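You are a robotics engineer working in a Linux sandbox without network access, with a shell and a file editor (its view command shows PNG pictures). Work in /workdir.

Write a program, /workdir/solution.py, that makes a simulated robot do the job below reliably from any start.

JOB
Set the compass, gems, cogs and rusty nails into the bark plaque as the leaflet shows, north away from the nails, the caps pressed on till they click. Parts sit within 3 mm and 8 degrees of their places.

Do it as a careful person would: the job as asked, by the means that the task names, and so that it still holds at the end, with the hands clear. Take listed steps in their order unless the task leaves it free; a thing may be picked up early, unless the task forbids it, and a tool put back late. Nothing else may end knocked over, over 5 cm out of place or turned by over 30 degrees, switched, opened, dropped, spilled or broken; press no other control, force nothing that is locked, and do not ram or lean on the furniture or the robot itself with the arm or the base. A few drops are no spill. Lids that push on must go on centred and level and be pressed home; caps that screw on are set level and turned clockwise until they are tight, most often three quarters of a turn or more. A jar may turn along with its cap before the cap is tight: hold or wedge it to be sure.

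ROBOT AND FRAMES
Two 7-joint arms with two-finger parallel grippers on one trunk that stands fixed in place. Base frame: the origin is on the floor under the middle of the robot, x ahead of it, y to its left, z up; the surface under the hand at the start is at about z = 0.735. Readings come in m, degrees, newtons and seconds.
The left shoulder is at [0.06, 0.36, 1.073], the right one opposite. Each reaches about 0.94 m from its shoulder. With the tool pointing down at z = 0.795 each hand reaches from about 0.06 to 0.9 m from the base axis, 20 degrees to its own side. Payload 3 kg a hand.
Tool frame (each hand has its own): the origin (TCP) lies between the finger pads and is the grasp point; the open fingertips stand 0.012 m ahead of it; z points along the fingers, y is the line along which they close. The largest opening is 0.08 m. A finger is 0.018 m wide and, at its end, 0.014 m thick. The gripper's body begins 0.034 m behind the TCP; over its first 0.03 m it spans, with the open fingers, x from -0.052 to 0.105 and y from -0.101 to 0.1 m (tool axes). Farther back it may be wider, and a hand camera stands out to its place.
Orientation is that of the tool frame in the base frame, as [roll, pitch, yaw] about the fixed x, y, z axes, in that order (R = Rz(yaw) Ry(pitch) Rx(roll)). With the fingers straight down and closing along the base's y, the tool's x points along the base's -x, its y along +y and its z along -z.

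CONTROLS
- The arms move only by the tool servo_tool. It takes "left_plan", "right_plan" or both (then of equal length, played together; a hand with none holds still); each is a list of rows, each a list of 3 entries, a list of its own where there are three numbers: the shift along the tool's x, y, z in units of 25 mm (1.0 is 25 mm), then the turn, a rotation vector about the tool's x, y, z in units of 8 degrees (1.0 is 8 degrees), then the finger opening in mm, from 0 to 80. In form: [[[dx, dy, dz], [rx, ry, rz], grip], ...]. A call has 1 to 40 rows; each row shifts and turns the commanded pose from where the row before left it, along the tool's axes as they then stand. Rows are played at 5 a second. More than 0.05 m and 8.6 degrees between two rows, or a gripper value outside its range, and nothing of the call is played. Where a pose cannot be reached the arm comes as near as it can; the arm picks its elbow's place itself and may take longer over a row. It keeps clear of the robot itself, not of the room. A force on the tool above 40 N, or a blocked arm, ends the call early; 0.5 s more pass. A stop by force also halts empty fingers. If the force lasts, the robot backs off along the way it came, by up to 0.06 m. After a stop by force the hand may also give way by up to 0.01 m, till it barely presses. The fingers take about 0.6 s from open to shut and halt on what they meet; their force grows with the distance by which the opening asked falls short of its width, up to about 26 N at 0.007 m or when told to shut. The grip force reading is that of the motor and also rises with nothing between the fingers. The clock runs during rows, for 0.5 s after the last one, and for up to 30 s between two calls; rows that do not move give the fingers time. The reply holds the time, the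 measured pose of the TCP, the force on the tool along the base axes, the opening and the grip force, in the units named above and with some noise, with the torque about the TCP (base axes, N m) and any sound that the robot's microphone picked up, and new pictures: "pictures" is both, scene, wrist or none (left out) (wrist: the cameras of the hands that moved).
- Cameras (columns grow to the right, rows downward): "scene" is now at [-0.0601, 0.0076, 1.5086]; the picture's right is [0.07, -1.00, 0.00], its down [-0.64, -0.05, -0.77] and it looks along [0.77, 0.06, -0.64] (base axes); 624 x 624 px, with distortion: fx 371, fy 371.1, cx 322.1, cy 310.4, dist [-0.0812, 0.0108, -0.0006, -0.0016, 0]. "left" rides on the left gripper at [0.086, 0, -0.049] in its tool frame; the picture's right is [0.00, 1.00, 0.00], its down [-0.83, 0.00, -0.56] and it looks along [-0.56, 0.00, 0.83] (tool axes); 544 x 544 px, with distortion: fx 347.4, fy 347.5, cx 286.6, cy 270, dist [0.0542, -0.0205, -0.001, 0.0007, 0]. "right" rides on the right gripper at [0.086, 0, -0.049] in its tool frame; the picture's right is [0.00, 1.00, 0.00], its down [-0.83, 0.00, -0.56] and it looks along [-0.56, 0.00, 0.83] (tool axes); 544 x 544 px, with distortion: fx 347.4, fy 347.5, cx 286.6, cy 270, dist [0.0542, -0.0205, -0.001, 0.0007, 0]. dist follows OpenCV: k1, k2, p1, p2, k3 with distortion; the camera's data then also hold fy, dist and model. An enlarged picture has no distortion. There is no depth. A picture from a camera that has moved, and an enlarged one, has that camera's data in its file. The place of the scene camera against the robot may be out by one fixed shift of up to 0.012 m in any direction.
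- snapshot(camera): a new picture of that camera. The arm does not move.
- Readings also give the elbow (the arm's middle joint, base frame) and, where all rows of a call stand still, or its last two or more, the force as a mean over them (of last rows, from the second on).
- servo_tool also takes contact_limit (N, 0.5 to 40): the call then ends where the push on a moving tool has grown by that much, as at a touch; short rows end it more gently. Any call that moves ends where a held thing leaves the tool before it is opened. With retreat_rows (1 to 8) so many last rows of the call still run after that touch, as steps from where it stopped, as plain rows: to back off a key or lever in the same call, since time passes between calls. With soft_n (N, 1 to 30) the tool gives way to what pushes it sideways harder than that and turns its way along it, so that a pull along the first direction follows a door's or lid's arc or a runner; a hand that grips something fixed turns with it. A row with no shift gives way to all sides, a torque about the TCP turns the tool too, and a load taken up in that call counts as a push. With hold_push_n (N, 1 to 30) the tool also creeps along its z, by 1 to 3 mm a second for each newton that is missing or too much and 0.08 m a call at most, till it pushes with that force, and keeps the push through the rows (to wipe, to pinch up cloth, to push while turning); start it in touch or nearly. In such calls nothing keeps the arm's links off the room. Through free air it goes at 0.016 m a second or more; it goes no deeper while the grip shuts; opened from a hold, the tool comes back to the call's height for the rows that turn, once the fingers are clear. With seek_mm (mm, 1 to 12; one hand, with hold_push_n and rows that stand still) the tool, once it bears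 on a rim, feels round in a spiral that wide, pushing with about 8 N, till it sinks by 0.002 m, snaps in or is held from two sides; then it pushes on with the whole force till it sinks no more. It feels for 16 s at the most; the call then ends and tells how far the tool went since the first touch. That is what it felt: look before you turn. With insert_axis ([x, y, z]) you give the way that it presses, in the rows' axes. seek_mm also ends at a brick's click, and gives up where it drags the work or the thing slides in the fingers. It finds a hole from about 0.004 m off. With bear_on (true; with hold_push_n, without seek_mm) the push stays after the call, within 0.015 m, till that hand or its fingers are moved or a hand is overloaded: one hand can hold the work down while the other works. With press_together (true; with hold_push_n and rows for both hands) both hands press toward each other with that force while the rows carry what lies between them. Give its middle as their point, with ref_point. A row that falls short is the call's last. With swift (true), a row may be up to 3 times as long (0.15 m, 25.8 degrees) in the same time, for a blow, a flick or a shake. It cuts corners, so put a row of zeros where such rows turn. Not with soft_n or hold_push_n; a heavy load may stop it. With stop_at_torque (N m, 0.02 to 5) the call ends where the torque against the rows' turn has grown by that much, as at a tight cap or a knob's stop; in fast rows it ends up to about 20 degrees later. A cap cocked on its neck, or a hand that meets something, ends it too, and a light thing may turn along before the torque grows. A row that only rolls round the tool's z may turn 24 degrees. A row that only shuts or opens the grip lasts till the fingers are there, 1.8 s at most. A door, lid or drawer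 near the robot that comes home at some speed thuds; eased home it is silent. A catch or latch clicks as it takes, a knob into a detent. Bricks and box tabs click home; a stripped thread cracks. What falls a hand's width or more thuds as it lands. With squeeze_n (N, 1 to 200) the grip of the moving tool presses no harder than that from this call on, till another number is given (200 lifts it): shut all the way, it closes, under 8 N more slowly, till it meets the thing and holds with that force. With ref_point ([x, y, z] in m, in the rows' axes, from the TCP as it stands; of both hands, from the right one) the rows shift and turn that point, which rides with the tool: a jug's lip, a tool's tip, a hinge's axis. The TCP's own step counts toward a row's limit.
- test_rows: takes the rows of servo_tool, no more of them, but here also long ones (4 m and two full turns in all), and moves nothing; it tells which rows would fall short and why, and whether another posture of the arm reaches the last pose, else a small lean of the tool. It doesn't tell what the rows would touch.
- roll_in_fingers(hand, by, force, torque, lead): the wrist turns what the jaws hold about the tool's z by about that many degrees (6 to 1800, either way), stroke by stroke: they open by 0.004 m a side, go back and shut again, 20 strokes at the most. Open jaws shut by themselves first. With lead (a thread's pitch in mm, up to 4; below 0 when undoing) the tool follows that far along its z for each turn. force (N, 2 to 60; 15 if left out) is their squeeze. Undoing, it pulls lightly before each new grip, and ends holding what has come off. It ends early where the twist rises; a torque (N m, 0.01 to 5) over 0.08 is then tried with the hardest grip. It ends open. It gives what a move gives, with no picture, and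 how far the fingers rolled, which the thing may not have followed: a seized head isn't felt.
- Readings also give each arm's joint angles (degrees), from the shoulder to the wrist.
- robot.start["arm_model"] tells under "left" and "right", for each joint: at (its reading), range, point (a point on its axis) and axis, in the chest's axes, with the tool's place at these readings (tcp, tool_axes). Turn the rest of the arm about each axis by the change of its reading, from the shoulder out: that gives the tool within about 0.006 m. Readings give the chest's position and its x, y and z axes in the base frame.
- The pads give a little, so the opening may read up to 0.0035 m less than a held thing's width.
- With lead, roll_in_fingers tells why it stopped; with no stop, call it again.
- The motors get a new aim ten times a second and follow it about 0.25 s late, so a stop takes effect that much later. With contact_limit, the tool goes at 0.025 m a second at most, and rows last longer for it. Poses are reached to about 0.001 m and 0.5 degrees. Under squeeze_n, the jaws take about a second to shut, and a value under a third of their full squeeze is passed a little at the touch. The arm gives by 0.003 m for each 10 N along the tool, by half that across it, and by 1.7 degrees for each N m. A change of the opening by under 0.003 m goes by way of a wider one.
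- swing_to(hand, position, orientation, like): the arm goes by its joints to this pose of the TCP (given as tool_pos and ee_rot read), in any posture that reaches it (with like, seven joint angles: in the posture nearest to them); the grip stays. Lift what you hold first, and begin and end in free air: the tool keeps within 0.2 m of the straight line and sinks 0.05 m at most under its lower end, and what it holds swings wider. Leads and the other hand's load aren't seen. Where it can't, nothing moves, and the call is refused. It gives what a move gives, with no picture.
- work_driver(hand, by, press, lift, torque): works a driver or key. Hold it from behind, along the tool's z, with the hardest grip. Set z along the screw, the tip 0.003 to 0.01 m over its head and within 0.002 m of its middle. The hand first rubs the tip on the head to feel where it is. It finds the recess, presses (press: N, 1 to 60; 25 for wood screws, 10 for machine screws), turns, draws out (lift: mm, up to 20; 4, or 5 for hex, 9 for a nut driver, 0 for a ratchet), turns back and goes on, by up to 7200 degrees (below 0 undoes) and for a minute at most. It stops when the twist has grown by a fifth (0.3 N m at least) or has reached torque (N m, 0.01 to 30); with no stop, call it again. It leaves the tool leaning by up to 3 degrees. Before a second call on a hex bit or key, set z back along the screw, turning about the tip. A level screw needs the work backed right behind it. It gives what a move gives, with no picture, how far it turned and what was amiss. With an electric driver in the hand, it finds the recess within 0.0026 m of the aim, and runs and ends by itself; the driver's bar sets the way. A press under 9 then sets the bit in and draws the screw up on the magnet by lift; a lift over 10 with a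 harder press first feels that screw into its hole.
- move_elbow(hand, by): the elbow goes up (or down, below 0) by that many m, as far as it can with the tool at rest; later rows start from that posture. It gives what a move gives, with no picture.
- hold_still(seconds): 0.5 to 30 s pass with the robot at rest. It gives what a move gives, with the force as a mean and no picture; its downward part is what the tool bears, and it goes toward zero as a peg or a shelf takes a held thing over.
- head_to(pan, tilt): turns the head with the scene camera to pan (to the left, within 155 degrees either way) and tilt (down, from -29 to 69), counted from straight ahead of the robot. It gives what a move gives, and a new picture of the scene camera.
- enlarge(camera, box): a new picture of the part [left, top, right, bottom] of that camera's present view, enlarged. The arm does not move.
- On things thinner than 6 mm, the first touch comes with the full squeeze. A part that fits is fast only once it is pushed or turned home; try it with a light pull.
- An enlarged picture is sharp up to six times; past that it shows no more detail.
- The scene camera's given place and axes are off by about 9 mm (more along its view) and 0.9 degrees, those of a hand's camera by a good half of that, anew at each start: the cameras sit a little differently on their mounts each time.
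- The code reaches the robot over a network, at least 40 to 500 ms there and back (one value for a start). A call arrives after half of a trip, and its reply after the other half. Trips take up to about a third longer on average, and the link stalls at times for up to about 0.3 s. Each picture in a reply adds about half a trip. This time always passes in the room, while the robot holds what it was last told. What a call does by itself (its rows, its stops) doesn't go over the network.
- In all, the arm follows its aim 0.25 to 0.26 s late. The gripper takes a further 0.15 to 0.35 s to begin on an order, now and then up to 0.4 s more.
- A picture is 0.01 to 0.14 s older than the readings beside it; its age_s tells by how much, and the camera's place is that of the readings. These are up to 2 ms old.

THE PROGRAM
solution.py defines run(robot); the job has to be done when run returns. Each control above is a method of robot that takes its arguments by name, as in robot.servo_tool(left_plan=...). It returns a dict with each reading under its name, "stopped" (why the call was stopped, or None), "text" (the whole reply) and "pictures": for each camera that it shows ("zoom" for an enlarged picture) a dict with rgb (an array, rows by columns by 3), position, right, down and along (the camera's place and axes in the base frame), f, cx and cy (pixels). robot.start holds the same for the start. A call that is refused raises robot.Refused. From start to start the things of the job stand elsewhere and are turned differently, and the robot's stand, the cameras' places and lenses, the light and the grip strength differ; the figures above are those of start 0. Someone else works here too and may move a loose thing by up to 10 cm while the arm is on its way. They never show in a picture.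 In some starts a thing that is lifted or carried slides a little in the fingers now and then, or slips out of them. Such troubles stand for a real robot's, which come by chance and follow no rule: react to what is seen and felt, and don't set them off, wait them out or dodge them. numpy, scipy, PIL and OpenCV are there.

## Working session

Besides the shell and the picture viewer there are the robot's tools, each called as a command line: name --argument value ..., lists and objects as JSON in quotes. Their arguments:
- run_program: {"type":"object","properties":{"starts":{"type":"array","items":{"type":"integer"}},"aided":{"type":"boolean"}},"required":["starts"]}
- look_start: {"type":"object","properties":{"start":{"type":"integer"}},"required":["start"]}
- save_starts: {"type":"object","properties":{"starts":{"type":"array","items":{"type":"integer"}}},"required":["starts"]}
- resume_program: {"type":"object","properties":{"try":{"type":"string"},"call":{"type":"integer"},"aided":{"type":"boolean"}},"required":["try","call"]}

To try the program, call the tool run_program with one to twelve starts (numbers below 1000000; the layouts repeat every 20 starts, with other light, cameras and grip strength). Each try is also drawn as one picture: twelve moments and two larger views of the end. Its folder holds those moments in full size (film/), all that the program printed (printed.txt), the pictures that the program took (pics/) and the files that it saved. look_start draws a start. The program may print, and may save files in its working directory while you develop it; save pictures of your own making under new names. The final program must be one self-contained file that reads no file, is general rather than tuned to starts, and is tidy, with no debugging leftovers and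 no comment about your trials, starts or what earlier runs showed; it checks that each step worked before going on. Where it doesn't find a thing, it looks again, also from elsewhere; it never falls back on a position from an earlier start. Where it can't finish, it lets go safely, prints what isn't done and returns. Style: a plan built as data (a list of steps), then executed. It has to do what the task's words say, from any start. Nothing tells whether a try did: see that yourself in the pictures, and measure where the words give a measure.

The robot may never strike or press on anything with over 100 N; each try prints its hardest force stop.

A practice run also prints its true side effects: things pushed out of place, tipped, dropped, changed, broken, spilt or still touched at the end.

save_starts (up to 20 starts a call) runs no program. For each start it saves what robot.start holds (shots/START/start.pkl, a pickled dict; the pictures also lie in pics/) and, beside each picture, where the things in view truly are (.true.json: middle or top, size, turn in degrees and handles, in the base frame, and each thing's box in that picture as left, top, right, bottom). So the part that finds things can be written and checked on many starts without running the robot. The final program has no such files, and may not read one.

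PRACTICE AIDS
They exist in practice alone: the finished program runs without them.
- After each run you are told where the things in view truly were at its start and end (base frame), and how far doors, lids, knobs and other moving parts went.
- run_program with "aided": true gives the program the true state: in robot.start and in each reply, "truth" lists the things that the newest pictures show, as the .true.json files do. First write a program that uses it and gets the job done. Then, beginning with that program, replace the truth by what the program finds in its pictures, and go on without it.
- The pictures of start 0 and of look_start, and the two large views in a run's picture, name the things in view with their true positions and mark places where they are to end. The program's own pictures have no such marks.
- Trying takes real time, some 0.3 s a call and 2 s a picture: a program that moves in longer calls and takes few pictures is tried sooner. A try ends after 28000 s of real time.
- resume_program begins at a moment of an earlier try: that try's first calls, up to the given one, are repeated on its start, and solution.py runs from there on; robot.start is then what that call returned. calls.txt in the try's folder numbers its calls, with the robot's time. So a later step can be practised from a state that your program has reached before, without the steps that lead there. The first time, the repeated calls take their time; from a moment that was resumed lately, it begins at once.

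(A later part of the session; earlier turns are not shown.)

```bash
cd /workdir && ls && ls src dev runs && cat src/1_model.py
```

```text
dev
lay.py
mont.py
pics
runs
shots
solution.py
src
start0
dev:
H.npy
ba.py
ba2.py
collect.py
lib.py
meas.py
mini.py
plq.py
rec.py
tcal.py
x5.npy
x5t.npy

runs:
002_start1
003_start1
004_start1
005_start5
006_start5
007_start5
008_start5
009_start15
009_start4
009_start6

src:
1_model.py
2_vision.py
4_room.py
5_arm.py
"""Inlays the bark plaque as its leaflet shows.

The job is the list PLAN. Each step finds a part, measures it with a hand camera, brings it to
its seat and looks whether it sits there. Poses are 4 x 4 matrices in metres. Unless said
otherwise they are given in the plaque's frame: the origin lies in the middle of the plaque's
face, x points north (away from the nails) and z up.
"""
import itertools
from dataclasses import dataclass, field
from functools import cache, cached_property

import cv2
import numpy as np
from scipy import ndimage
from scipy.spatial.transform import Rotation

MM = 0.001
UP = np.array([0.0, 0.0, 1.0])


class Setback(Exception):
    """A step did not go as planned."""


# ------------------------------------------------------------------------------------ geometry

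def make_pose(axes=np.eye(3), origin=(0, 0, 0)):
    pose = np.eye(4)
    pose[:3, :3], pose[:3, 3] = axes, origin
    return pose


def shift(x=0.0, y=0.0, z=0.0):
    return make_pose(origin=(x, y, z))


def turn(axes, degrees):
    return make_pose(Rotation.from_euler(axes, degrees, degrees=True).as_matrix())


def inverse(pose):
    return make_pose(pose[:3, :3].T, -pose[:3, 3] @ pose[:3, :3])


def apply(pose, points):
    return np.asarray(points) @ pose[:3, :3].T + pose[:3, 3]


def nudged(pose, twist):
    """The pose shifted by twist[:3] and turned about its origin by the vector twist[3:]."""
    return make_pose(Rotation.from_rotvec(twist[3:]).as_matrix() @ pose[:3, :3], pose[:3, 3] + twist[:3])


def unit(vectors):
    return vectors / (np.linalg.norm(vectors, axis=-1, keepdims=True) + 1e-12)


def frame(origin, z, x):
    """The pose with this z axis whose x axis is nearest to x."""
    y = unit(np.cross(z, x))
    return make_pose(np.column_stack([np.cross(y, unit(z)), y, unit(z)]), origin)


def angle(a, b):
    return np.degrees(np.arccos(np.clip(unit(a) @ unit(b), -1, 1)))


def distance(a, b):
    return np.linalg.norm(a[:3, 3] - b[:3, 3])


def twist_angle(a, b):
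    return np.degrees(np.arccos(np.clip(((a[:3, :3] * b[:3, :3]).sum() - 1) / 2, -1, 1)))


def wrap(degrees, period=360):
    return (degrees + period / 2) % period - period / 2


def grid(xs, ys, zs):
    return np.stack(np.meshgrid(xs, ys, zs, indexing="ij"), -1).reshape(-1, 3)


def ring(radius, x=0.0, y=0.0, z=0.0, count=48):
    around = np.linspace(0, 2 * np.pi, count, endpoint=False)
    return np.column_stack([x + radius * np.cos(around), y + radius * np.sin(around), np.full(count, z)])


def edges_of(corners):
    """The sides of a closed polygon as rows of (middle, direction)."""
    following = np.roll(corners, -1, axis=0)
    return np.hstack([(corners + following) / 2, unit(following - corners)])


def silhouette(points, eye, count):
    """Evenly spread (point, direction) rows along the outline of a convex body."""
    local = apply(inverse(frame(eye, -eye, np.roll(eye, 1) * (1, -2, 3))), points)
    flat = np.float32(local[:, :2] / local[:, 2:])
    order = cv2.convexHull(flat, returnPoints=False)[:, 0]
    order = np.append(order, order[0])
    run = np.append(0, np.cumsum(np.linalg.norm(np.diff(flat[order], axis=0), axis=1)))
    stops = np.linspace(0, run[-1], count, endpoint=False)
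    side = np.searchsorted(run, stops, side="right") - 1
    steps = points[order[side + 1]] - points[order[side]]
    share = (stops - run[side]) / (run[side + 1] - run[side])
    return np.hstack([points[order[side]] + steps * share[:, None], unit(steps)])


# --------------------------------------------------------------------------------------- parts

@dataclass(eq=False)
class Kind:
    """A sort of part, in mm. Its z axis runs from foot to top, with the origin half way up."""
    name: str
    colour: str
    bodies: tuple           # convex bodies of revolution, each a profile of (radius, height)
    bite: float             # how far the fingertips reach past its middle
    period: float = 0       # degrees after which it looks the same; 0 if it is round
    rims: tuple = ()        # radii of the circles on its top face
    teeth: int = 0
    root: float = 0         # radius between the teeth
    holes: tuple = ()       # distance from the axis and radius of five holes in the face
    domed: bool = False

    @cached_property
    def radius(self):
        return max(r for r, _ in self.bodies[0]) * MM

    @cached_property
    def height(self):
        return max(z for body in self.bodies for _, z in body) * MM

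    @cached_property
    def size(self):
        """Radius of the ball that holds it."""
        return np.hypot(self.radius, self.height / 2)

    @cached_property
    def shells(self):
        return [np.vstack([ring(r * MM, z=z * MM - self.height / 2) for r, z in body]) for body in self.bodies]

    @cached_property
    def rim(self):
        """The outer edge of a flat face."""
        if not self.teeth:
            return edges_of(ring(self.radius))
        along = np.add.outer(np.arange(self.teeth), (-0.02, 0.18, 0.3, 0.42, 0.62, 0.8)).ravel()
        around = along * 2 * np.pi / self.teeth
        radii = np.tile([self.root * MM] + [self.radius] * 3 + [self.root * MM] * 2, self.teeth)
        return edges_of(np.column_stack([radii * np.cos(around), radii * np.sin(around), 0 * radii]))

    @cached_property
    def face(self):
        """All the edges of its top face."""
        circles = [ring(r * MM, count=min(48, int(8 * r))) for r in self.rims]
        if self.holes:
            circles += [ring(self.holes[1] * MM, x, y, count=14) for x, y, _ in ring(self.holes[0] * MM, count=5)]
        return np.vstack([self.rim] + [edges_of(circle) for circle in circles])

    def edges(self, pose, eye):
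        """(point, direction) rows of the edges that a camera at eye sees."""
        eye = apply(inverse(pose), eye)
        near = np.array([0, 0, np.sign(eye[2]) * self.height / 2, 0, 0, 0])
        if self.teeth:
            outward = np.cross(self.rim[:, 3:], UP)
            facing = (outward @ unit(eye) > 0.15) & (unit(self.rim[:, :3]) @ unit(eye * (1, 1, 0)) > 0.5)
            rows = [self.face + near, self.rim[facing] - near]
        else:
            rows = [silhouette(shell, eye, count) for shell, count in zip(self.shells, (64, 24))]
            if self.rims and eye[2] > 0:
                rows.append(self.face + near)
        rows = np.vstack(rows)
        return np.hstack([apply(pose, rows[:, :3]), rows[:, 3:] @ pose[:3, :3].T])

    def depth(self, pose):
        """How far it reaches below its middle."""
        return -(self.shells[0] @ pose[2, :3]).min()


def disc(radius, height):
    return ((radius, 0), (radius, height)),


def dome(radius, shoulder, height):
    arc = np.linspace(0, np.pi / 2, 9)
    return ((radius, 0), *zip(radius * np.cos(arc), shoulder + (height - shoulder) * np.sin(arc))),


BEZEL = Kind("brass bezel", "brass", disc(27, 13), bite=0.7, rims=(23.5,))
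COMPASS = Kind("compass", "black", disc(22.5, 16), bite=0.2, period=360, rims=(21,))
TEAL_GEM = Kind("teal gem", "teal", dome(11, 10, 18), bite=3.2, domed=True)
ORANGE_GEM = Kind("orange gem", "orange", dome(11, 10, 18), bite=3.2, domed=True)
LARGE_COG = Kind("large cog", "brass", disc(22, 8), bite=2.7, period=360, rims=(3,), teeth=14, root=19,
                 holes=(12.1, 3.3))
MEDIUM_COG = Kind("medium cog", "copper", disc(17, 8), bite=2.7, period=360, rims=(3,), teeth=11, root=14,
                  holes=(9.35, 2.55))
SMALL_COG = Kind("small cog", "steel", disc(13, 8), bite=2.7, period=40, rims=(3,), teeth=9, root=10)
CAP = Kind("cap", "black", dome(7.5, 11, 14), bite=5, domed=True)
NAIL = Kind("nail", "rust", (((3.5, 2), (3.5, 138), (0.3, 150)), ((6, 0), (6, 2.5))), bite=3.5)

# ------------------------------------------------------------------------------ plaque and plan

TABLE_IN_BASE = 0.735                   # height of the table in the robot's base frame
TABLE, BOARD = -40 * MM, -22 * MM       # heights of the table and the work board
POCKET_FLOOR, BEZEL_FLOOR, PIN_TOP = -5 * MM, 1 * MM, 16 * MM
BEZEL_POCKET, TEAL_POCKET, ORANGE_POCKET = np.array([(72, -12), (58, 37), (28, -41)]) * MM
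PINS = np.array([(8, 28), (-1, -11.5), (-17, -38.5)]) * MM
GROOVES = np.array([-50, -71, -92]) * MM
```

```bash
cd /workdir && cat src/2_vision.py src/4_room.py
```

```text
# -------------------------------------------------------------------------------------- vision

BOARD_COLOUR = np.array([1.13, 1.0, 0.68])


class View:
    """An undistorted picture and the pose of the camera that took it."""

    def __init__(self, picture, pose, gain=1.0):
        self.rgb = np.float32(cv2.GaussianBlur(np.float32(picture["rgb"]), (0, 0), 0.9) * gain)
        self.pose = pose
        self.focus, self.middle = picture["f"], np.array([picture["cx"], picture["cy"]])

    @property
    def eye(self):
        return self.pose[:3, 3]

    @cached_property
    def tones(self):
        """Brightness, redness and blueness, each on a log scale."""
        red, green, blue = np.moveaxis(np.log(self.rgb + 12), -1, 0)
        return np.dstack([(red + green + blue) / 3, red - green, blue - green])

    def project(self, points):
        local = (points - self.eye) @ self.pose[:3, :3]
        return local[..., :2] / np.maximum(local[..., 2:], MM) * self.focus + self.middle

    def ray(self, pixel):
        return unit(self.pose[:3, :3] @ np.append((pixel - self.middle) / self.focus, 1))

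    def scale(self, point):
        """Pixels per metre at this point."""
        return self.focus / max((point - self.eye) @ self.pose[:3, 2], 0.03)

    def shows(self, points):
        pixels = self.project(points)
        return ((pixels > 1) & (pixels < np.array(self.rgb.shape[1::-1]) - 2)).all(-1)

    def sample(self, image, points):
        """The image's values at a two-dimensional array of points."""
        return cv2.remap(image, np.float32(self.project(points)), None, cv2.INTER_LINEAR,
                         borderMode=cv2.BORDER_REPLICATE)

    def from_above(self, image, xs, ys, z):
        return self.sample(image, grid(xs, ys, z).reshape(len(xs), len(ys), 3))

    def find_edges(self, edges, reach, light=None):
        """Normals of the edges, the way along them to the picture's edge, and its weight.

        With the image light, only edges count that are light on their left.
        """
        normals = unit(np.cross(edges[:, 3:], self.eye - edges[:, :3]))
        step = reach / 8
        across = edges[:, None, :3] + normals[:, None] * np.arange(-10, 11)[:, None] * step
        values = self.sample(self.tones if light is None else light, across)
        drop = values[:, :-2] - values[:, 2:]
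        contrast = np.linalg.norm(drop, axis=-1) if light is None else np.maximum(drop, 0)
        inner = contrast[:, 1:-1]
        peaks = (inner >= contrast[:, :-2]) & (inner >= contrast[:, 2:])
        best = (np.sqrt(inner) * peaks * np.exp(-(np.arange(-8, 9) / 9) ** 2)).argmax(1)
        rows = np.arange(len(edges))
        before, peak, after = (contrast[rows, best + k] for k in range(3))
        fine = np.clip((after - before) / (2 * (2 * peak - before - after) + 1e-6), -0.5, 0.5)
        weights = peaks[rows, best] * self.shows(edges[:, :3]) * peak ** 2 / (peak ** 2 + 0.05 ** 2)
        return normals, (best - 8 + fine) * step, weights


def solve(jacobian, offsets, weights, leeway, drift, tolerance):
    """The robust least-squares step for values that have drifted from a guess with this leeway."""
    step, trust = np.zeros(len(leeway)), weights
    for _ in range(4):
        weighted = jacobian.T * trust / (2 * tolerance) ** 2
        step = np.linalg.solve(weighted @ jacobian + np.diag(leeway ** -2.0),
                               weighted @ offsets - drift / leeway ** 2)
        trust = weights / (1 + ((offsets - jacobian @ step) / tolerance) ** 2)
    return step


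def twist_rows(points, normals, origin):
    """How far each point moves along its normal under a twist about origin."""
    return np.hstack([normals, np.cross(points - origin, normals)])


# Bare wood in the bark, as circles of (radius, x, y, z), and half the width of a groove.
BARE_SPOTS = [(27.5 * MM, *BEZEL_POCKET, -2 * MM), (11.5 * MM, *TEAL_POCKET, -2 * MM),
              (11.5 * MM, *ORANGE_POCKET, -2 * MM)] + [(8.2 * MM, *pin, 0) for pin in PINS]
BARE_GROOVE = 4.0 * MM


def plaque_edges():
    rows = [edges_of(ring(*spot, count=40)) for spot in BARE_SPOTS]
    rows += [(x + side * BARE_GROOVE, y, -1.5 * MM, 0, side, 0)
             for x in GROOVES for side in (-1, 1) for y in np.linspace(-0.05, 0.05, 16)]
    return np.vstack(rows)


def match_plaque(view, span, headings, cell=2 * MM):
    """How well and where, within span of the origin, the plaque's pattern shows."""
    xs = np.arange(-span - 0.13, span + 0.13, cell)
    seen = np.sqrt(view.from_above(cv2.GaussianBlur(view.rgb[..., 1], (0, 0), 1), xs, xs, 0))
    inner = xs[:round(0.26 / cell)] + span
    best = (-1, None)
    for heading in headings:
        x, y, _ = apply(turn("z", -heading), grid(inner, inner, 0)).T
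        light = (abs(x) > 0.112) | (abs(y) > 0.059) | (abs(x[:, None] - GROOVES) < BARE_GROOVE).any(1)
        for radius, spot_x, spot_y, _ in BARE_SPOTS:
            light |= np.hypot(x - spot_x, y - spot_y) < radius
        pattern = cv2.GaussianBlur(np.float32(light).reshape(len(inner), -1), (0, 0), 1)
        scores = cv2.matchTemplate(*(image - cv2.GaussianBlur(image, (0, 0), 0.02 / cell)
                                     for image in (seen, pattern)), cv2.TM_CCOEFF_NORMED)
        _, score, _, (column, row) = cv2.minMaxLoc(scores)
        if score > best[0]:
            best = score, shift(row * cell - span, column * cell - span) @ turn("z", heading)
    return best


def colour_gain(views):
    """The gains that give the board beside the plaque its proper colour."""
    beside = grid(np.linspace(-0.12, 0.12, 30), (-0.11, -0.095, -0.08, 0.08, 0.095, 0.11), BOARD)
    colours = np.vstack([view.sample(view.rgb, beside[None])[0][view.shows(beside)] for view in views]) + 1
    return BOARD_COLOUR / np.median(colours / colours[:, 1:2], axis=0)


def calibrate(shots, plaque, mount, plaque_leeway, mount_leeway):
    """Fits the plaque's pose in the base frame and a camera's pose on its carrier.

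    The shots are pairs of a picture and the carrier's pose. Gives both poses, the camera's
    colour gain and the share of the plaque's edges that lie where they should.
    """
    edges = plaque_edges()
    views = [View(picture, inverse(plaque) @ carrier @ mount) for picture, carrier in shots]
    rough = [match_plaque(view, 0.04, (-2, 0, 2), 1 * MM)[1] for view in views]
    leeway, drift = np.concatenate([plaque_leeway, mount_leeway]), np.zeros(12)
    for reach in np.array([0, 3, 3, 2, 1.5, 1.5, 1.2]) * MM:
        gain, equations = colour_gain(views), []
        for view, seen in zip(views, rough):
            light = np.float32(np.sqrt(np.maximum(view.rgb @ (gain * (-0.1, 1, -0.8)), 0)) / 8)
            normals, offsets, weights = view.find_edges(edges, reach or MM, light)
            if not reach:
                offsets = ((apply(seen, edges[:, :3]) - edges[:, :3]) * normals).sum(1)
                weights = view.shows(edges[:, :3])
            by_camera = twist_rows(edges[:, :3], normals, view.eye).reshape(-1, 3) @ view.pose[:3, :3]
            equations.append(np.column_stack([twist_rows(edges[:, :3], normals, 0), -by_camera.reshape(-1, 6),
                                              offsets, weights]))
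        table = np.vstack(equations)
        step = solve(table[:, :12], table[:, 12], table[:, 13], leeway, drift, (reach or 8 * MM) / 4)
        drift += step
        plaque, mount = plaque @ nudged(np.eye(4), step[:6]), mount @ nudged(np.eye(4), step[6:])
        for view, (_, carrier) in zip(views, shots):
            view.pose = inverse(plaque) @ carrier @ mount
    agreement = min(np.average(abs(rows[:, 12]) < 0.6 * MM, weights=rows[:, 13] + 1e-9) for rows in equations)
    return plaque, mount, gain, agreement


# ----------------------------------------------------------------------------------- obstacles

@dataclass
class Block:
    """A box whose upright edges are rounded; a cylinder if they are rounded all the way."""
    pose: np.ndarray
    half: tuple
    rounding: float = 0


def slab(x, y, top):
    """A block on the table, between the x and y limits in mm."""
    return Block(shift(np.mean(x) * MM, np.mean(y) * MM, top - 0.1), (np.ptp(x) * MM / 2, np.ptp(y) * MM / 2, 0.1))


def cylinder(pose, radius, height):
    return Block(pose, (radius, radius, height / 2), radius)


WORK_BOARD = slab((-145, 155), (-370, 370), BOARD)
PLAQUE = slab((-112, 112), (-60, 60), 0)
FIXTURES = [
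    slab((-900, 900), (-1500, 1500), TABLE), WORK_BOARD, PLAQUE,
    slab((-124, 124), (-18, 18), -8 * MM), slab((-18, 18), (-71, 71), -8 * MM),     # cleats
    slab((-40, 96), (145, 155), -6 * MM), slab((-40, 96), (245, 255), -6 * MM),     # nail rack
    slab((-150, 175), (408, 660), 48 * MM), slab((-110, 140), (440, 630), 75 * MM),  # washing basket
    slab((-150, 250), (-700, -398), 5 * MM),                                        # folded shirts
] + [cylinder(shift(*pin, PIN_TOP / 2), 2.5 * MM, PIN_TOP) for pin in PINS]
LEAFLET_SLOPE = 25


def leaflet_block(foot):
    """The leaflet, leaning back from the pose of its lower edge."""
    return Block(foot @ turn("y", LEAFLET_SLOPE) @ shift(0.05, 0, 0.15), (0.05, 0.31, 0.16))


@cache
def hand_points(opening):
    """Points on the hand in the tool's frame and the extra room that each needs; opening in mm."""
    finger = [grid(np.linspace(-9, 9, 5), np.linspace(0, 14, 4), (-6, 1, 5, 9)),
              grid(np.linspace(-6.5, 6.5, 4), np.linspace(0, 14, 4), 12),
              grid((-10, 0, 10), (12, 20), -15), grid((-10.5, 0, 10.5), (11, 18, 26), (-24, -32))]
    finger = np.vstack(finger) + (0, opening / 2, 0)
    body = [grid(np.linspace(-x, x, count), np.linspace(-102, 102, 19), z)
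            for x, count, z in ((20, 5, -34), (26, 2, -55), (32, 2, -90))]
    body += [grid((-54, -42, -30), (-18, 0, 18), (-45, -65, -86)),      # box on its back
             grid((74, 86, 98), (-13, 0, 13), -48), grid(112, (-13, 0, 13), (-60, -85))]    # camera
    body += [ring(radius, z=z, count=16) for radius, z in ((48, -110), (75, -135), (75, -200), (75, -270))]
    points = np.vstack([finger, finger * (1, -1, 1), *body]) * MM
    return points, (np.arange(len(points)) >= 2 * len(finger)) * 2 * MM


class Room:
    """Measures gaps to a set of blocks. Height over a level top counts fourfold."""

    def __init__(self, blocks):
        self.blocks = list(blocks)
        poses = np.array([inverse(block.pose) for block in blocks])
        self.axes = np.float32(poses[:, :3, :3].transpose(1, 0, 2))
        self.offsets = np.float32(poses[:, :3, 3].T[..., None])
        self.rounding = np.float32([[block.rounding] for block in blocks])
        self.half = np.float32([block.half for block in blocks]).T[..., None]
        self.stretch = np.float32(np.where(abs(poses[:, 2, 2:3]) > 0.98, 4, 1))

    def gaps(self, points, padding=0):
        x, y, z = abs(self.axes @ np.float32(points.T) + self.offsets) - self.half - np.float32(padding)
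        x, y, z = x + self.rounding, y + self.rounding, z * self.stretch
        flat = np.hypot(np.maximum(x, 0), np.maximum(y, 0)) + np.minimum(np.maximum(x, y), 0) - self.rounding
        return (np.hypot(np.maximum(flat, 0), np.maximum(z, 0)) + np.minimum(np.maximum(flat, z), 0)).min(0)

    def hand_gap(self, tool, opening):
        points, padding = hand_points(round(opening / MM))
        return self.gaps(apply(tool, points), padding).min()

    def hidden_share(self, points, eye):
        along = np.geomspace(0.01, 1, 24)[:, None, None]
        gaps = self.gaps((points + along * (eye - points)).reshape(-1, 3))
        return (gaps.reshape(len(along), -1).min(0) < 0).mean()


def ground(x, y):
    """Height of the table, board or plaque at this place."""
    for block, top in ((PLAQUE, 0), (WORK_BOARD, BOARD)):
        if (abs((x, y) - block.pose[:2, 3]) < block.half[:2]).all():
            return top
    return TABLE
```

```bash
cd /workdir && cat src/5_arm.py dev/collect.py dev/rec.py dev/lib.py lay.py mont.py
```

```text
# ---------------------------------------------------------------------------- cameras and arms

HAND_CAMERA = shift(0.086, 0, -0.0498) @ turn("xyz", (-34.25, 0, 90))
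FINGERTIP = 12 * MM


def tool_pose(position, yaw=0.0, lean=0.0, roll=0.0):
    """Fingers down. At yaw 0 the camera looks north; a positive lean raises it."""
    return make_pose(turn("ZYX", (yaw, lean, roll))[:3, :3] * (-1, 1, -1), position)


def tool_angles(tool):
    return Rotation.from_matrix(tool[:3, :3] * (-1, 1, -1)).as_euler("ZYX", degrees=True)


def stated_pose(picture):
    return frame(picture["position"], picture["along"], picture["right"])


class Camera:
    """A camera on a carrier: the head or a tool."""

    def __init__(self, robot, name, mount):
        self.robot, self.name, self.mount = robot, name, mount
        self.lens = robot.start["pictures"].get(name) or robot.snapshot(camera=name)["pictures"][name]
        self.carrier = stated_pose(self.lens)       # in the base frame
        self.plaque = np.eye(4)                     # in the base frame
        self.gain = np.ones(3)

    @property
    def pose(self):
        return inverse(self.plaque) @ self.carrier @ self.mount

    def picture(self, points):
        """An enlarged picture that holds these points."""
        lens, size = self.lens, len(self.lens["rgb"])
        local = apply(inverse(self.pose), points)
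        flat = np.clip(local[:, :2] / np.maximum(local[:, 2:], 0.02), -1.2, 1.2)
        pixels = flat * (1 + lens["dist"][0] * (flat ** 2).sum(1, keepdims=True)) * lens["f"]
        pixels = np.clip(pixels + (lens["cx"], lens["cy"]), 0, size)
        side = int(np.clip(np.ptp(pixels, axis=0).max(), size / 6, size))
        left, top = (int(v) for v in np.clip((pixels.min(0) + pixels.max(0) - side) / 2, 0, size - side))
        return self.robot.enlarge(camera=self.name, box=[left, top, left + side, top + side])["pictures"]["zoom"]

    def view(self, middle, radius):
        around = middle + ring(radius, count=8) @ frame(middle, middle - self.pose[:3, 3], self.pose[:3, 0])[:3, :3].T
        return View(self.picture(around), self.pose, self.gain)

    def plaque_shot(self):
        return self.picture(grid((-0.105, 0.11), (-0.075, 0.075), 0)), self.carrier

    def calibrate(self, shots, plaque_leeway, mount_leeway):
        plaque, mount, gain, agreement = calibrate(shots, self.plaque, self.mount, plaque_leeway, mount_leeway)
        if agreement < 0.55:
            raise Setback(f"the {self.name} camera cannot make out the plaque")
        self.plaque, self.mount, self.gain = plaque, mount, gain


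class Arm:
    def __init__(self, robot, side):
        self.robot, self.side = robot, side
        self.inward = 1 if side == "right" else -1
        self.camera = Camera(robot, side, HAND_CAMERA)
        self.shoulder = np.add(robot.start["arm_model"][side]["point"][0], robot.start["chest position"])
        self.read(robot.start)
        self.commanded = self.camera.carrier        # in the base frame
        self.opening = min(self.width, 0.08)

    def read(self, reply):
        self.camera.carrier = shift(*reply[f"{self.side}_tool_pos"]) @ turn("xyz", reply[f"{self.side}_ee_rot"])
        self.width = reply[f"{self.side}_gripper_width"]
        self.heard = str(reply.get("heard", ""))

    @property
    def at(self):
        return inverse(self.camera.plaque) @ self.camera.carrier

    @property
    def aim(self):
        return inverse(self.camera.plaque) @ self.commanded

    def wrist(self, tool):
        """From the shoulder to the wrist."""
        return apply(tool, (0, 0, -0.207)) - apply(inverse(self.camera.plaque), self.shoulder)

    def easy_yaw(self, tool):
        """The yaw at which the last joint stands in the middle of its range."""
        x, y, _ = self.wrist(tool)
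        return np.degrees(np.arctan2(y, x)) + 45 * self.inward

    def coordinates(self, tool):
        """Position, yaw, lean and roll, with the yaw counted the way that the wrist can turn."""
        yaw, lean, roll = tool_angles(tool)
        easy = self.easy_yaw(tool)
        return np.array([*tool[:3, 3], easy + wrap(yaw - easy), lean, roll])

    def strain(self, tool):
        """A cost that grows toward the limits of the arm's reach and of its wrist."""
        twist = abs(self.coordinates(tool)[3] - self.easy_yaw(tool))
        stretch = np.linalg.norm(self.wrist(tool))
        return twist / 400 + max(twist - 135, 0) / 6 + stretch + max(stretch - 0.76, 0) * 80

    def between(self, start, goal, stride, swing=8.0):
        a, b = self.coordinates(start), self.coordinates(goal)
        count = int(max(distance(start, goal) / stride, abs(b - a)[3:].sum() / swing)) + 1
        return [tool_pose(c[:3], *c[3:]) for c in np.linspace(a, b, count + 1)[1:]]

    def rows(self, poses):
        steps = [inverse(a) @ b for a, b in zip([self.aim] + poses, poses)]
        return [[(step[:3, 3] / 0.025).tolist(),
                 (Rotation.from_matrix(step[:3, :3]).as_rotvec(degrees=True) / 8).tolist(),
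                 float(np.clip(self.opening / MM, 0, 80))] for step in steps]

    def path(self, goals, stride, swing=8.0):
        return [pose for a, b in zip([self.aim, *goals], goals) for pose in self.between(a, b, stride, swing)]

    def play(self, poses, **options):
        reply = self.robot.servo_tool(**{f"{self.side}_plan": self.rows(poses)}, **options)
        self.read(reply)
        self.commanded = self.camera.plaque @ poses[-1]
        return reply["stopped"]

    def move(self, *goals, stride=0.045, rest=2):
        """Moves through free air and comes to rest."""
        poses = self.path(goals, stride) + [goals[-1]] * rest
        for first in range(0, len(poses), 40):
            if stopped := self.play(poses[first:first + 40]):
                self.commanded = self.camera.carrier
                raise Setback(f"the {self.side} arm {stopped}")
        if distance(self.at, goals[-1]) > 8 * MM or twist_angle(self.at, goals[-1]) > 3:
            self.commanded = self.camera.carrier
            raise Setback(f"the {self.side} arm fell short of its goal")

    def route(self, start, goal, room, opening):
        """Waypoints up from start, across above everything in the way, and down to goal."""
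        if distance(start, goal) < 0.03 and twist_angle(start, goal) < 15:
            return [goal]
        for height, back in ((0.06, 0), (0.09, 0), (0.13, 0), (0.13, 0.04), (0.18, 0.07), (0.24, 0.1)):
            over = [shift(-back, 0, max(height - pose[2, 3], 0)) @ pose for pose in (start, goal)]
            margin = min(0.015, *(room.hand_gap(pose, opening) for pose in (start, goal)))
            if all(room.hand_gap(pose, opening) >= margin - MM for pose in self.between(*over, 0.02)):
                break
        return [pose for pose, end in zip(over, (start, goal)) if distance(pose, end) > MM] + [goal]

    def reaches(self, *goals):
        for stride, swing in ((0.1, 25), (0.2, 50), (0.4, 90)):
            if len(poses := self.path(goals, stride, swing)) <= 40:
                break
        try:
            return "fall short" not in self.robot.test_rows(**{f"{self.side}_plan": self.rows(poses)})["text"]
        except self.robot.Refused:
            return False

    def travel(self, goal, room, **options):
        self.move(*self.route(self.aim, goal, room, max(self.width, self.opening)), **options)

    @property
    def rest_pose(self):
        return inverse(self.camera.plaque) @ tool_pose((0.42, -0.5 * self.inward, 1.03), 20 * self.inward)

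    def park(self, room):
        if distance(self.aim, self.rest_pose) > 0.02:
            self.travel(self.rest_pose, room, rest=0)

    def face(self, target, radius, room, earlier=(), reach=0.16):
        """Goes where the camera sees the target well, and from another side than the earlier views."""
        probes = target + np.vstack([ring(0.7 * radius, count=6), [(0, 0, 0)]]) + (0, 0, 3 * MM)
        yaw_now, options = self.coordinates(self.aim)[3], []
        for yaw, (slant, lean), far in itertools.product(range(0, 360, 20), ((36, 0), (20, 0), (50, -12), (20, 20)),
                                                         (0, 0.05)):
            tool = tool_pose((0, 0, 0), yaw, lean)
            eye = target + apply(turn("ZY", (yaw, -slant)), UP * (reach + far))
            tool[:3, 3] = eye - apply(tool, self.camera.mount[:3, 3])
            cost = abs(slant - 36) / 50 + abs(lean) / 50 + 10 * far + self.strain(tool)
            cost += abs(self.coordinates(tool)[3] - yaw_now) / 200
            cost += sum(max(45 - angle(eye - target, view.eye - target), 0) / 12 for view in earlier)
            if tool[2, 3] > 0.04:
                options.append((cost + 5 * room.hidden_share(probes, eye), tool))
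        options.sort(key=lambda option: option[0])
        clear = (tool for _, tool in options if room.hand_gap(tool, 0.08) > 0.012)
        for tool in itertools.islice(clear, 12):
            route = self.route(self.aim, tool, room, max(self.width, self.opening))
            if self.reaches(*route):
                return self.move(*route)
        raise Setback(f"the {self.side} hand finds no place to look from")

NAMES={'bezel':BEZEL,'compass':COMPASS,'teal':TEAL_GEM,'orange':ORANGE_GEM,'large brass':LARGE_COG,'copper':MEDIUM_COG,'small steel':SMALL_COG,'dome cap':CAP,'nail':NAIL}
def run(robot):
    T={}
    def upd():
        for t in robot.truth or []:
            if 'centre' in t: T.setdefault((t['name'],round(t['centre'][0]*50),round(t['centre'][1]*50)),t)
    upd()
    arms=[Arm(robot,'right'),Arm(robot,'left')]
    paths=[a.path([shift(0,0,max(0,1.03-a.aim[2,3]))@a.aim,a.rest_pose],0.045) for a in arms];n=max(map(len,paths))
    reply=robot.servo_tool(**{a.side+'_plan':a.rows(p+p[-1:]*(n-len(p))) for a,p in zip(arms,paths)})
    for a in arms: a.read(reply);a.commanded=a.rest_pose
    head=Camera(robot,'scene',np.eye(4))
    head.carrier=stated_pose(robot.head_to(pan=0,tilt=47)['pictures']['scene']);upd()
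    head.plaque=shift(0.65,0,0.775)
    sc,P=match_plaque(head.view(np.zeros(3),0.36),0.25,range(-30,31,5))
    head.plaque=head.plaque@P;_p('plaque',sc,head.plaque[:3,3]*1000)
    _TAG[0]='headcal';head.calibrate([head.plaque_shot()],np.array([1e-5]*5+[0.1]),np.array([0.01]*3+[0.016]*3))
    _TAG[0]='survey'
    for y in (-0.28,0,0.28): head.view(np.array([-0.04,y,BOARD]),0.19);upd()
    room=Room(FIXTURES+[leaflet_block(shift(0.175,0,TABLE))])
    for a in arms: a.camera.plaque=head.plaque
    done=set()
    for a in arms:
        _TAG[0]='cal';shots=[]
        for x,y,z,yaw,lean in ((-0.07,-0.09,0.15,0,0),(-0.02,0.06,0.13,-20,10),(0,-0.08,0.12,90,-10),(-0.02,0,0.14,170,10)):
            a.travel(tool_pose((x,y*a.inward,z),yaw*a.inward,lean),room,rest=3);shots.append(a.camera.plaque_shot());upd()
        a.camera.calibrate(shots,np.array([.02,.02,.001,1e-5,1e-5,.05]),np.array([.006]*3+[.012]*3))
        _p('cal',a.camera.plaque[:3,3]*1000,a.camera.plaque[1,0]*1000)
        _TAG[0]='back'
        for y in (-0.07,-0.24):
            a.travel(tool_pose((0.12,y*a.inward,0.17),150*a.inward,10),room);a.camera.view(np.array([0.165,y*a.inward,TABLE]),0.13);upd()
        while 1:
            todo=[(k,t) for k,t in T.items() if k not in done and any(n in k[0] for n in NAMES) and (t['centre'][1]-a.camera.plaque[1,3]-0.0)*a.inward<0.001]
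            if not todo: break
            k,t=min(todo,key=lambda kt:np.linalg.norm(kt[1]['centre']-a.camera.carrier[:3,3]));done.add(k)
            kind=[v for n,v in NAMES.items() if n in k[0]][0]
            if kind is NAIL: done|={q for q in T if 'nail' in q[0]}
            c=apply(inverse(a.camera.plaque),t['centre']);_TAG[0]=('part',kind.name,t);views=[]
            for i in range(2 if kind.domed or t['tilt'] else 1):
                try: a.face(c,kind.radius,room,views,0.2 if kind is NAIL else 0.16)
                except Setback as e: _p(e);continue
                views.append(a.camera.view(c,kind.size+0.025))
        a.park(room)


# ======== DEV RECORDER
import pickle as _pk, time as _time, traceback as _tb, os as _os, sys as _sys
_LOG = {'views': [], 'calls': [], 'notes': []}
_F = [None]
np.set_printoptions(suppress=True, linewidth=200, precision=1)
def _p(*a):
    if _F[0] is None: _F[0] = open('trace.txt', 'w')
    print(*a, file=_F[0], flush=True)
class _Rec:
    def __init__(s, r): s._r = r; s.start = r.start; s.Refused = r.Refused; s.nz = 0; s.truth = r.start.get('truth'); s.t = 0
    def __getattr__(s, n):
        f = getattr(s._r, n)
        def g(**k):
            d = f(**k)
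            if d.get('truth') is not None: s.truth = d['truth']
            s.t = d.get('time_s', s.t)
            if n == 'enlarge': s.nz += 1
            ex = [l for l in d['text'].split('\n') if not l.startswith(('left_', 'right_', 'left j', 'right j', 'time', 'chest', 'head', 'every row')) and 'times; it has' not in l]
            side = 'left' if 'left_plan' in k or k.get('hand') == 'left' else 'right'
            if n in ('servo_tool', 'swing_to'):
                _p('   .', s.t, side[0], n[:2], len(k.get(side + '_plan', [])), {a: b for a, b in k.items() if 'plan' not in a}, d[side + '_tool_pos'], d[side + '_ee_rot'], 'w', d[side + '_gripper_width'], 'F', d[side + '_ft_force'], 'q', [round(q) for q in d[side + '_joint angles']], *ex)
            elif ex: _p('   .', n, *[e[:260] for e in ex])
            return d
        return g
_pic0 = Camera.picture
def _pic(self, points):
    p = _pic0(self, points)
    _LOG['views'].append(dict(i=self.robot.nz - 1, cam=self.name, carrier=self.carrier, mount=self.mount, plaque=self.plaque, gain=self.gain, f=p['f'], cx=p['cx'], cy=p['cy'], truth=self.robot.truth, tag=_TAG[0], t=self.robot.t, middle=np.mean(points, 0), by=[f.name for f in _tb.extract_stack()[-6:-1]]))
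    return p
Camera.picture = _pic
_TAG = ['']
_run0 = run
def run(robot):
    r = _Rec(robot); _LOG['robot'] = None; _TAG.append(r)
    try: _run0(r)
    except Exception: print(_tb.format_exc()); _p(_tb.format_exc())
    _pk.dump(_LOG, open('log.pkl', 'wb'))
    _p('END t', r.t, 'cpu', _time.process_time(), 'zooms', r.nz)
import glob,sys,types
m=types.ModuleType('sol');sys.modules['sol']=m
src=''.join(open(f).read() for f in sorted(glob.glob('/workdir/src/[0-9]_*.py')))
open('/tmp/sol_all.py','w').write(src)
exec(compile(src,'/tmp/sol_all.py','exec'),m.__dict__)
globals().update({k:v for k,v in m.__dict__.items() if not k.startswith('__')});sol=m
import pickle
np.set_printoptions(suppress=True,linewidth=200,precision=2)
import json,glob
def truth(s):
    out={}
    for c in ['scene','left','right']:
        for t in json.load(open(f'shots/{s}/pics/000_{c}.true.json'))['things']:
            out[(t['name'],tuple(t.get('centre',[0])))]=t
    return list(out.values())
if __name__=='__main__':
  for s in range(20):
    print('--',s)
    print(' | '.join(f"{t['name'].replace('long rusty ','').replace('black dome ','').replace(' resin','')} {t['centre']} y{t.get('yaw')}"+(f" TILT{t['tilt']}" if t.get('tilt') else '') for t in truth(s) if 'shirt' not in t['name']))
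import sys,cv2,numpy as np
def mont(files,cols,size,out):
    ims=[]
    for f in files:
        im=cv2.imread(f) if isinstance(f,str) else f
        s=size/max(im.shape[:2])
        im=cv2.resize(im,None,fx=s,fy=s,interpolation=cv2.INTER_AREA if s<1 else cv2.INTER_CUBIC)
        c=np.zeros((size,size,3),np.uint8); c[:im.shape[0],:im.shape[1]]=im[:size,:size]
        if isinstance(f,str): cv2.putText(c,f.split('/')[-1][:-4],(3,12),0,0.4,(0,255,255),1)
        ims.append(c)
    while len(ims)%cols: ims.append(np.zeros((size,size,3),np.uint8))
    cv2.imwrite(out,np.vstack([np.hstack(ims[i:i+cols]) for i in range(0,len(ims),cols)]))
if __name__=='__main__':
    mont(sys.argv[4:],int(sys.argv[2]),int(sys.argv[3]),sys.argv[1])
```

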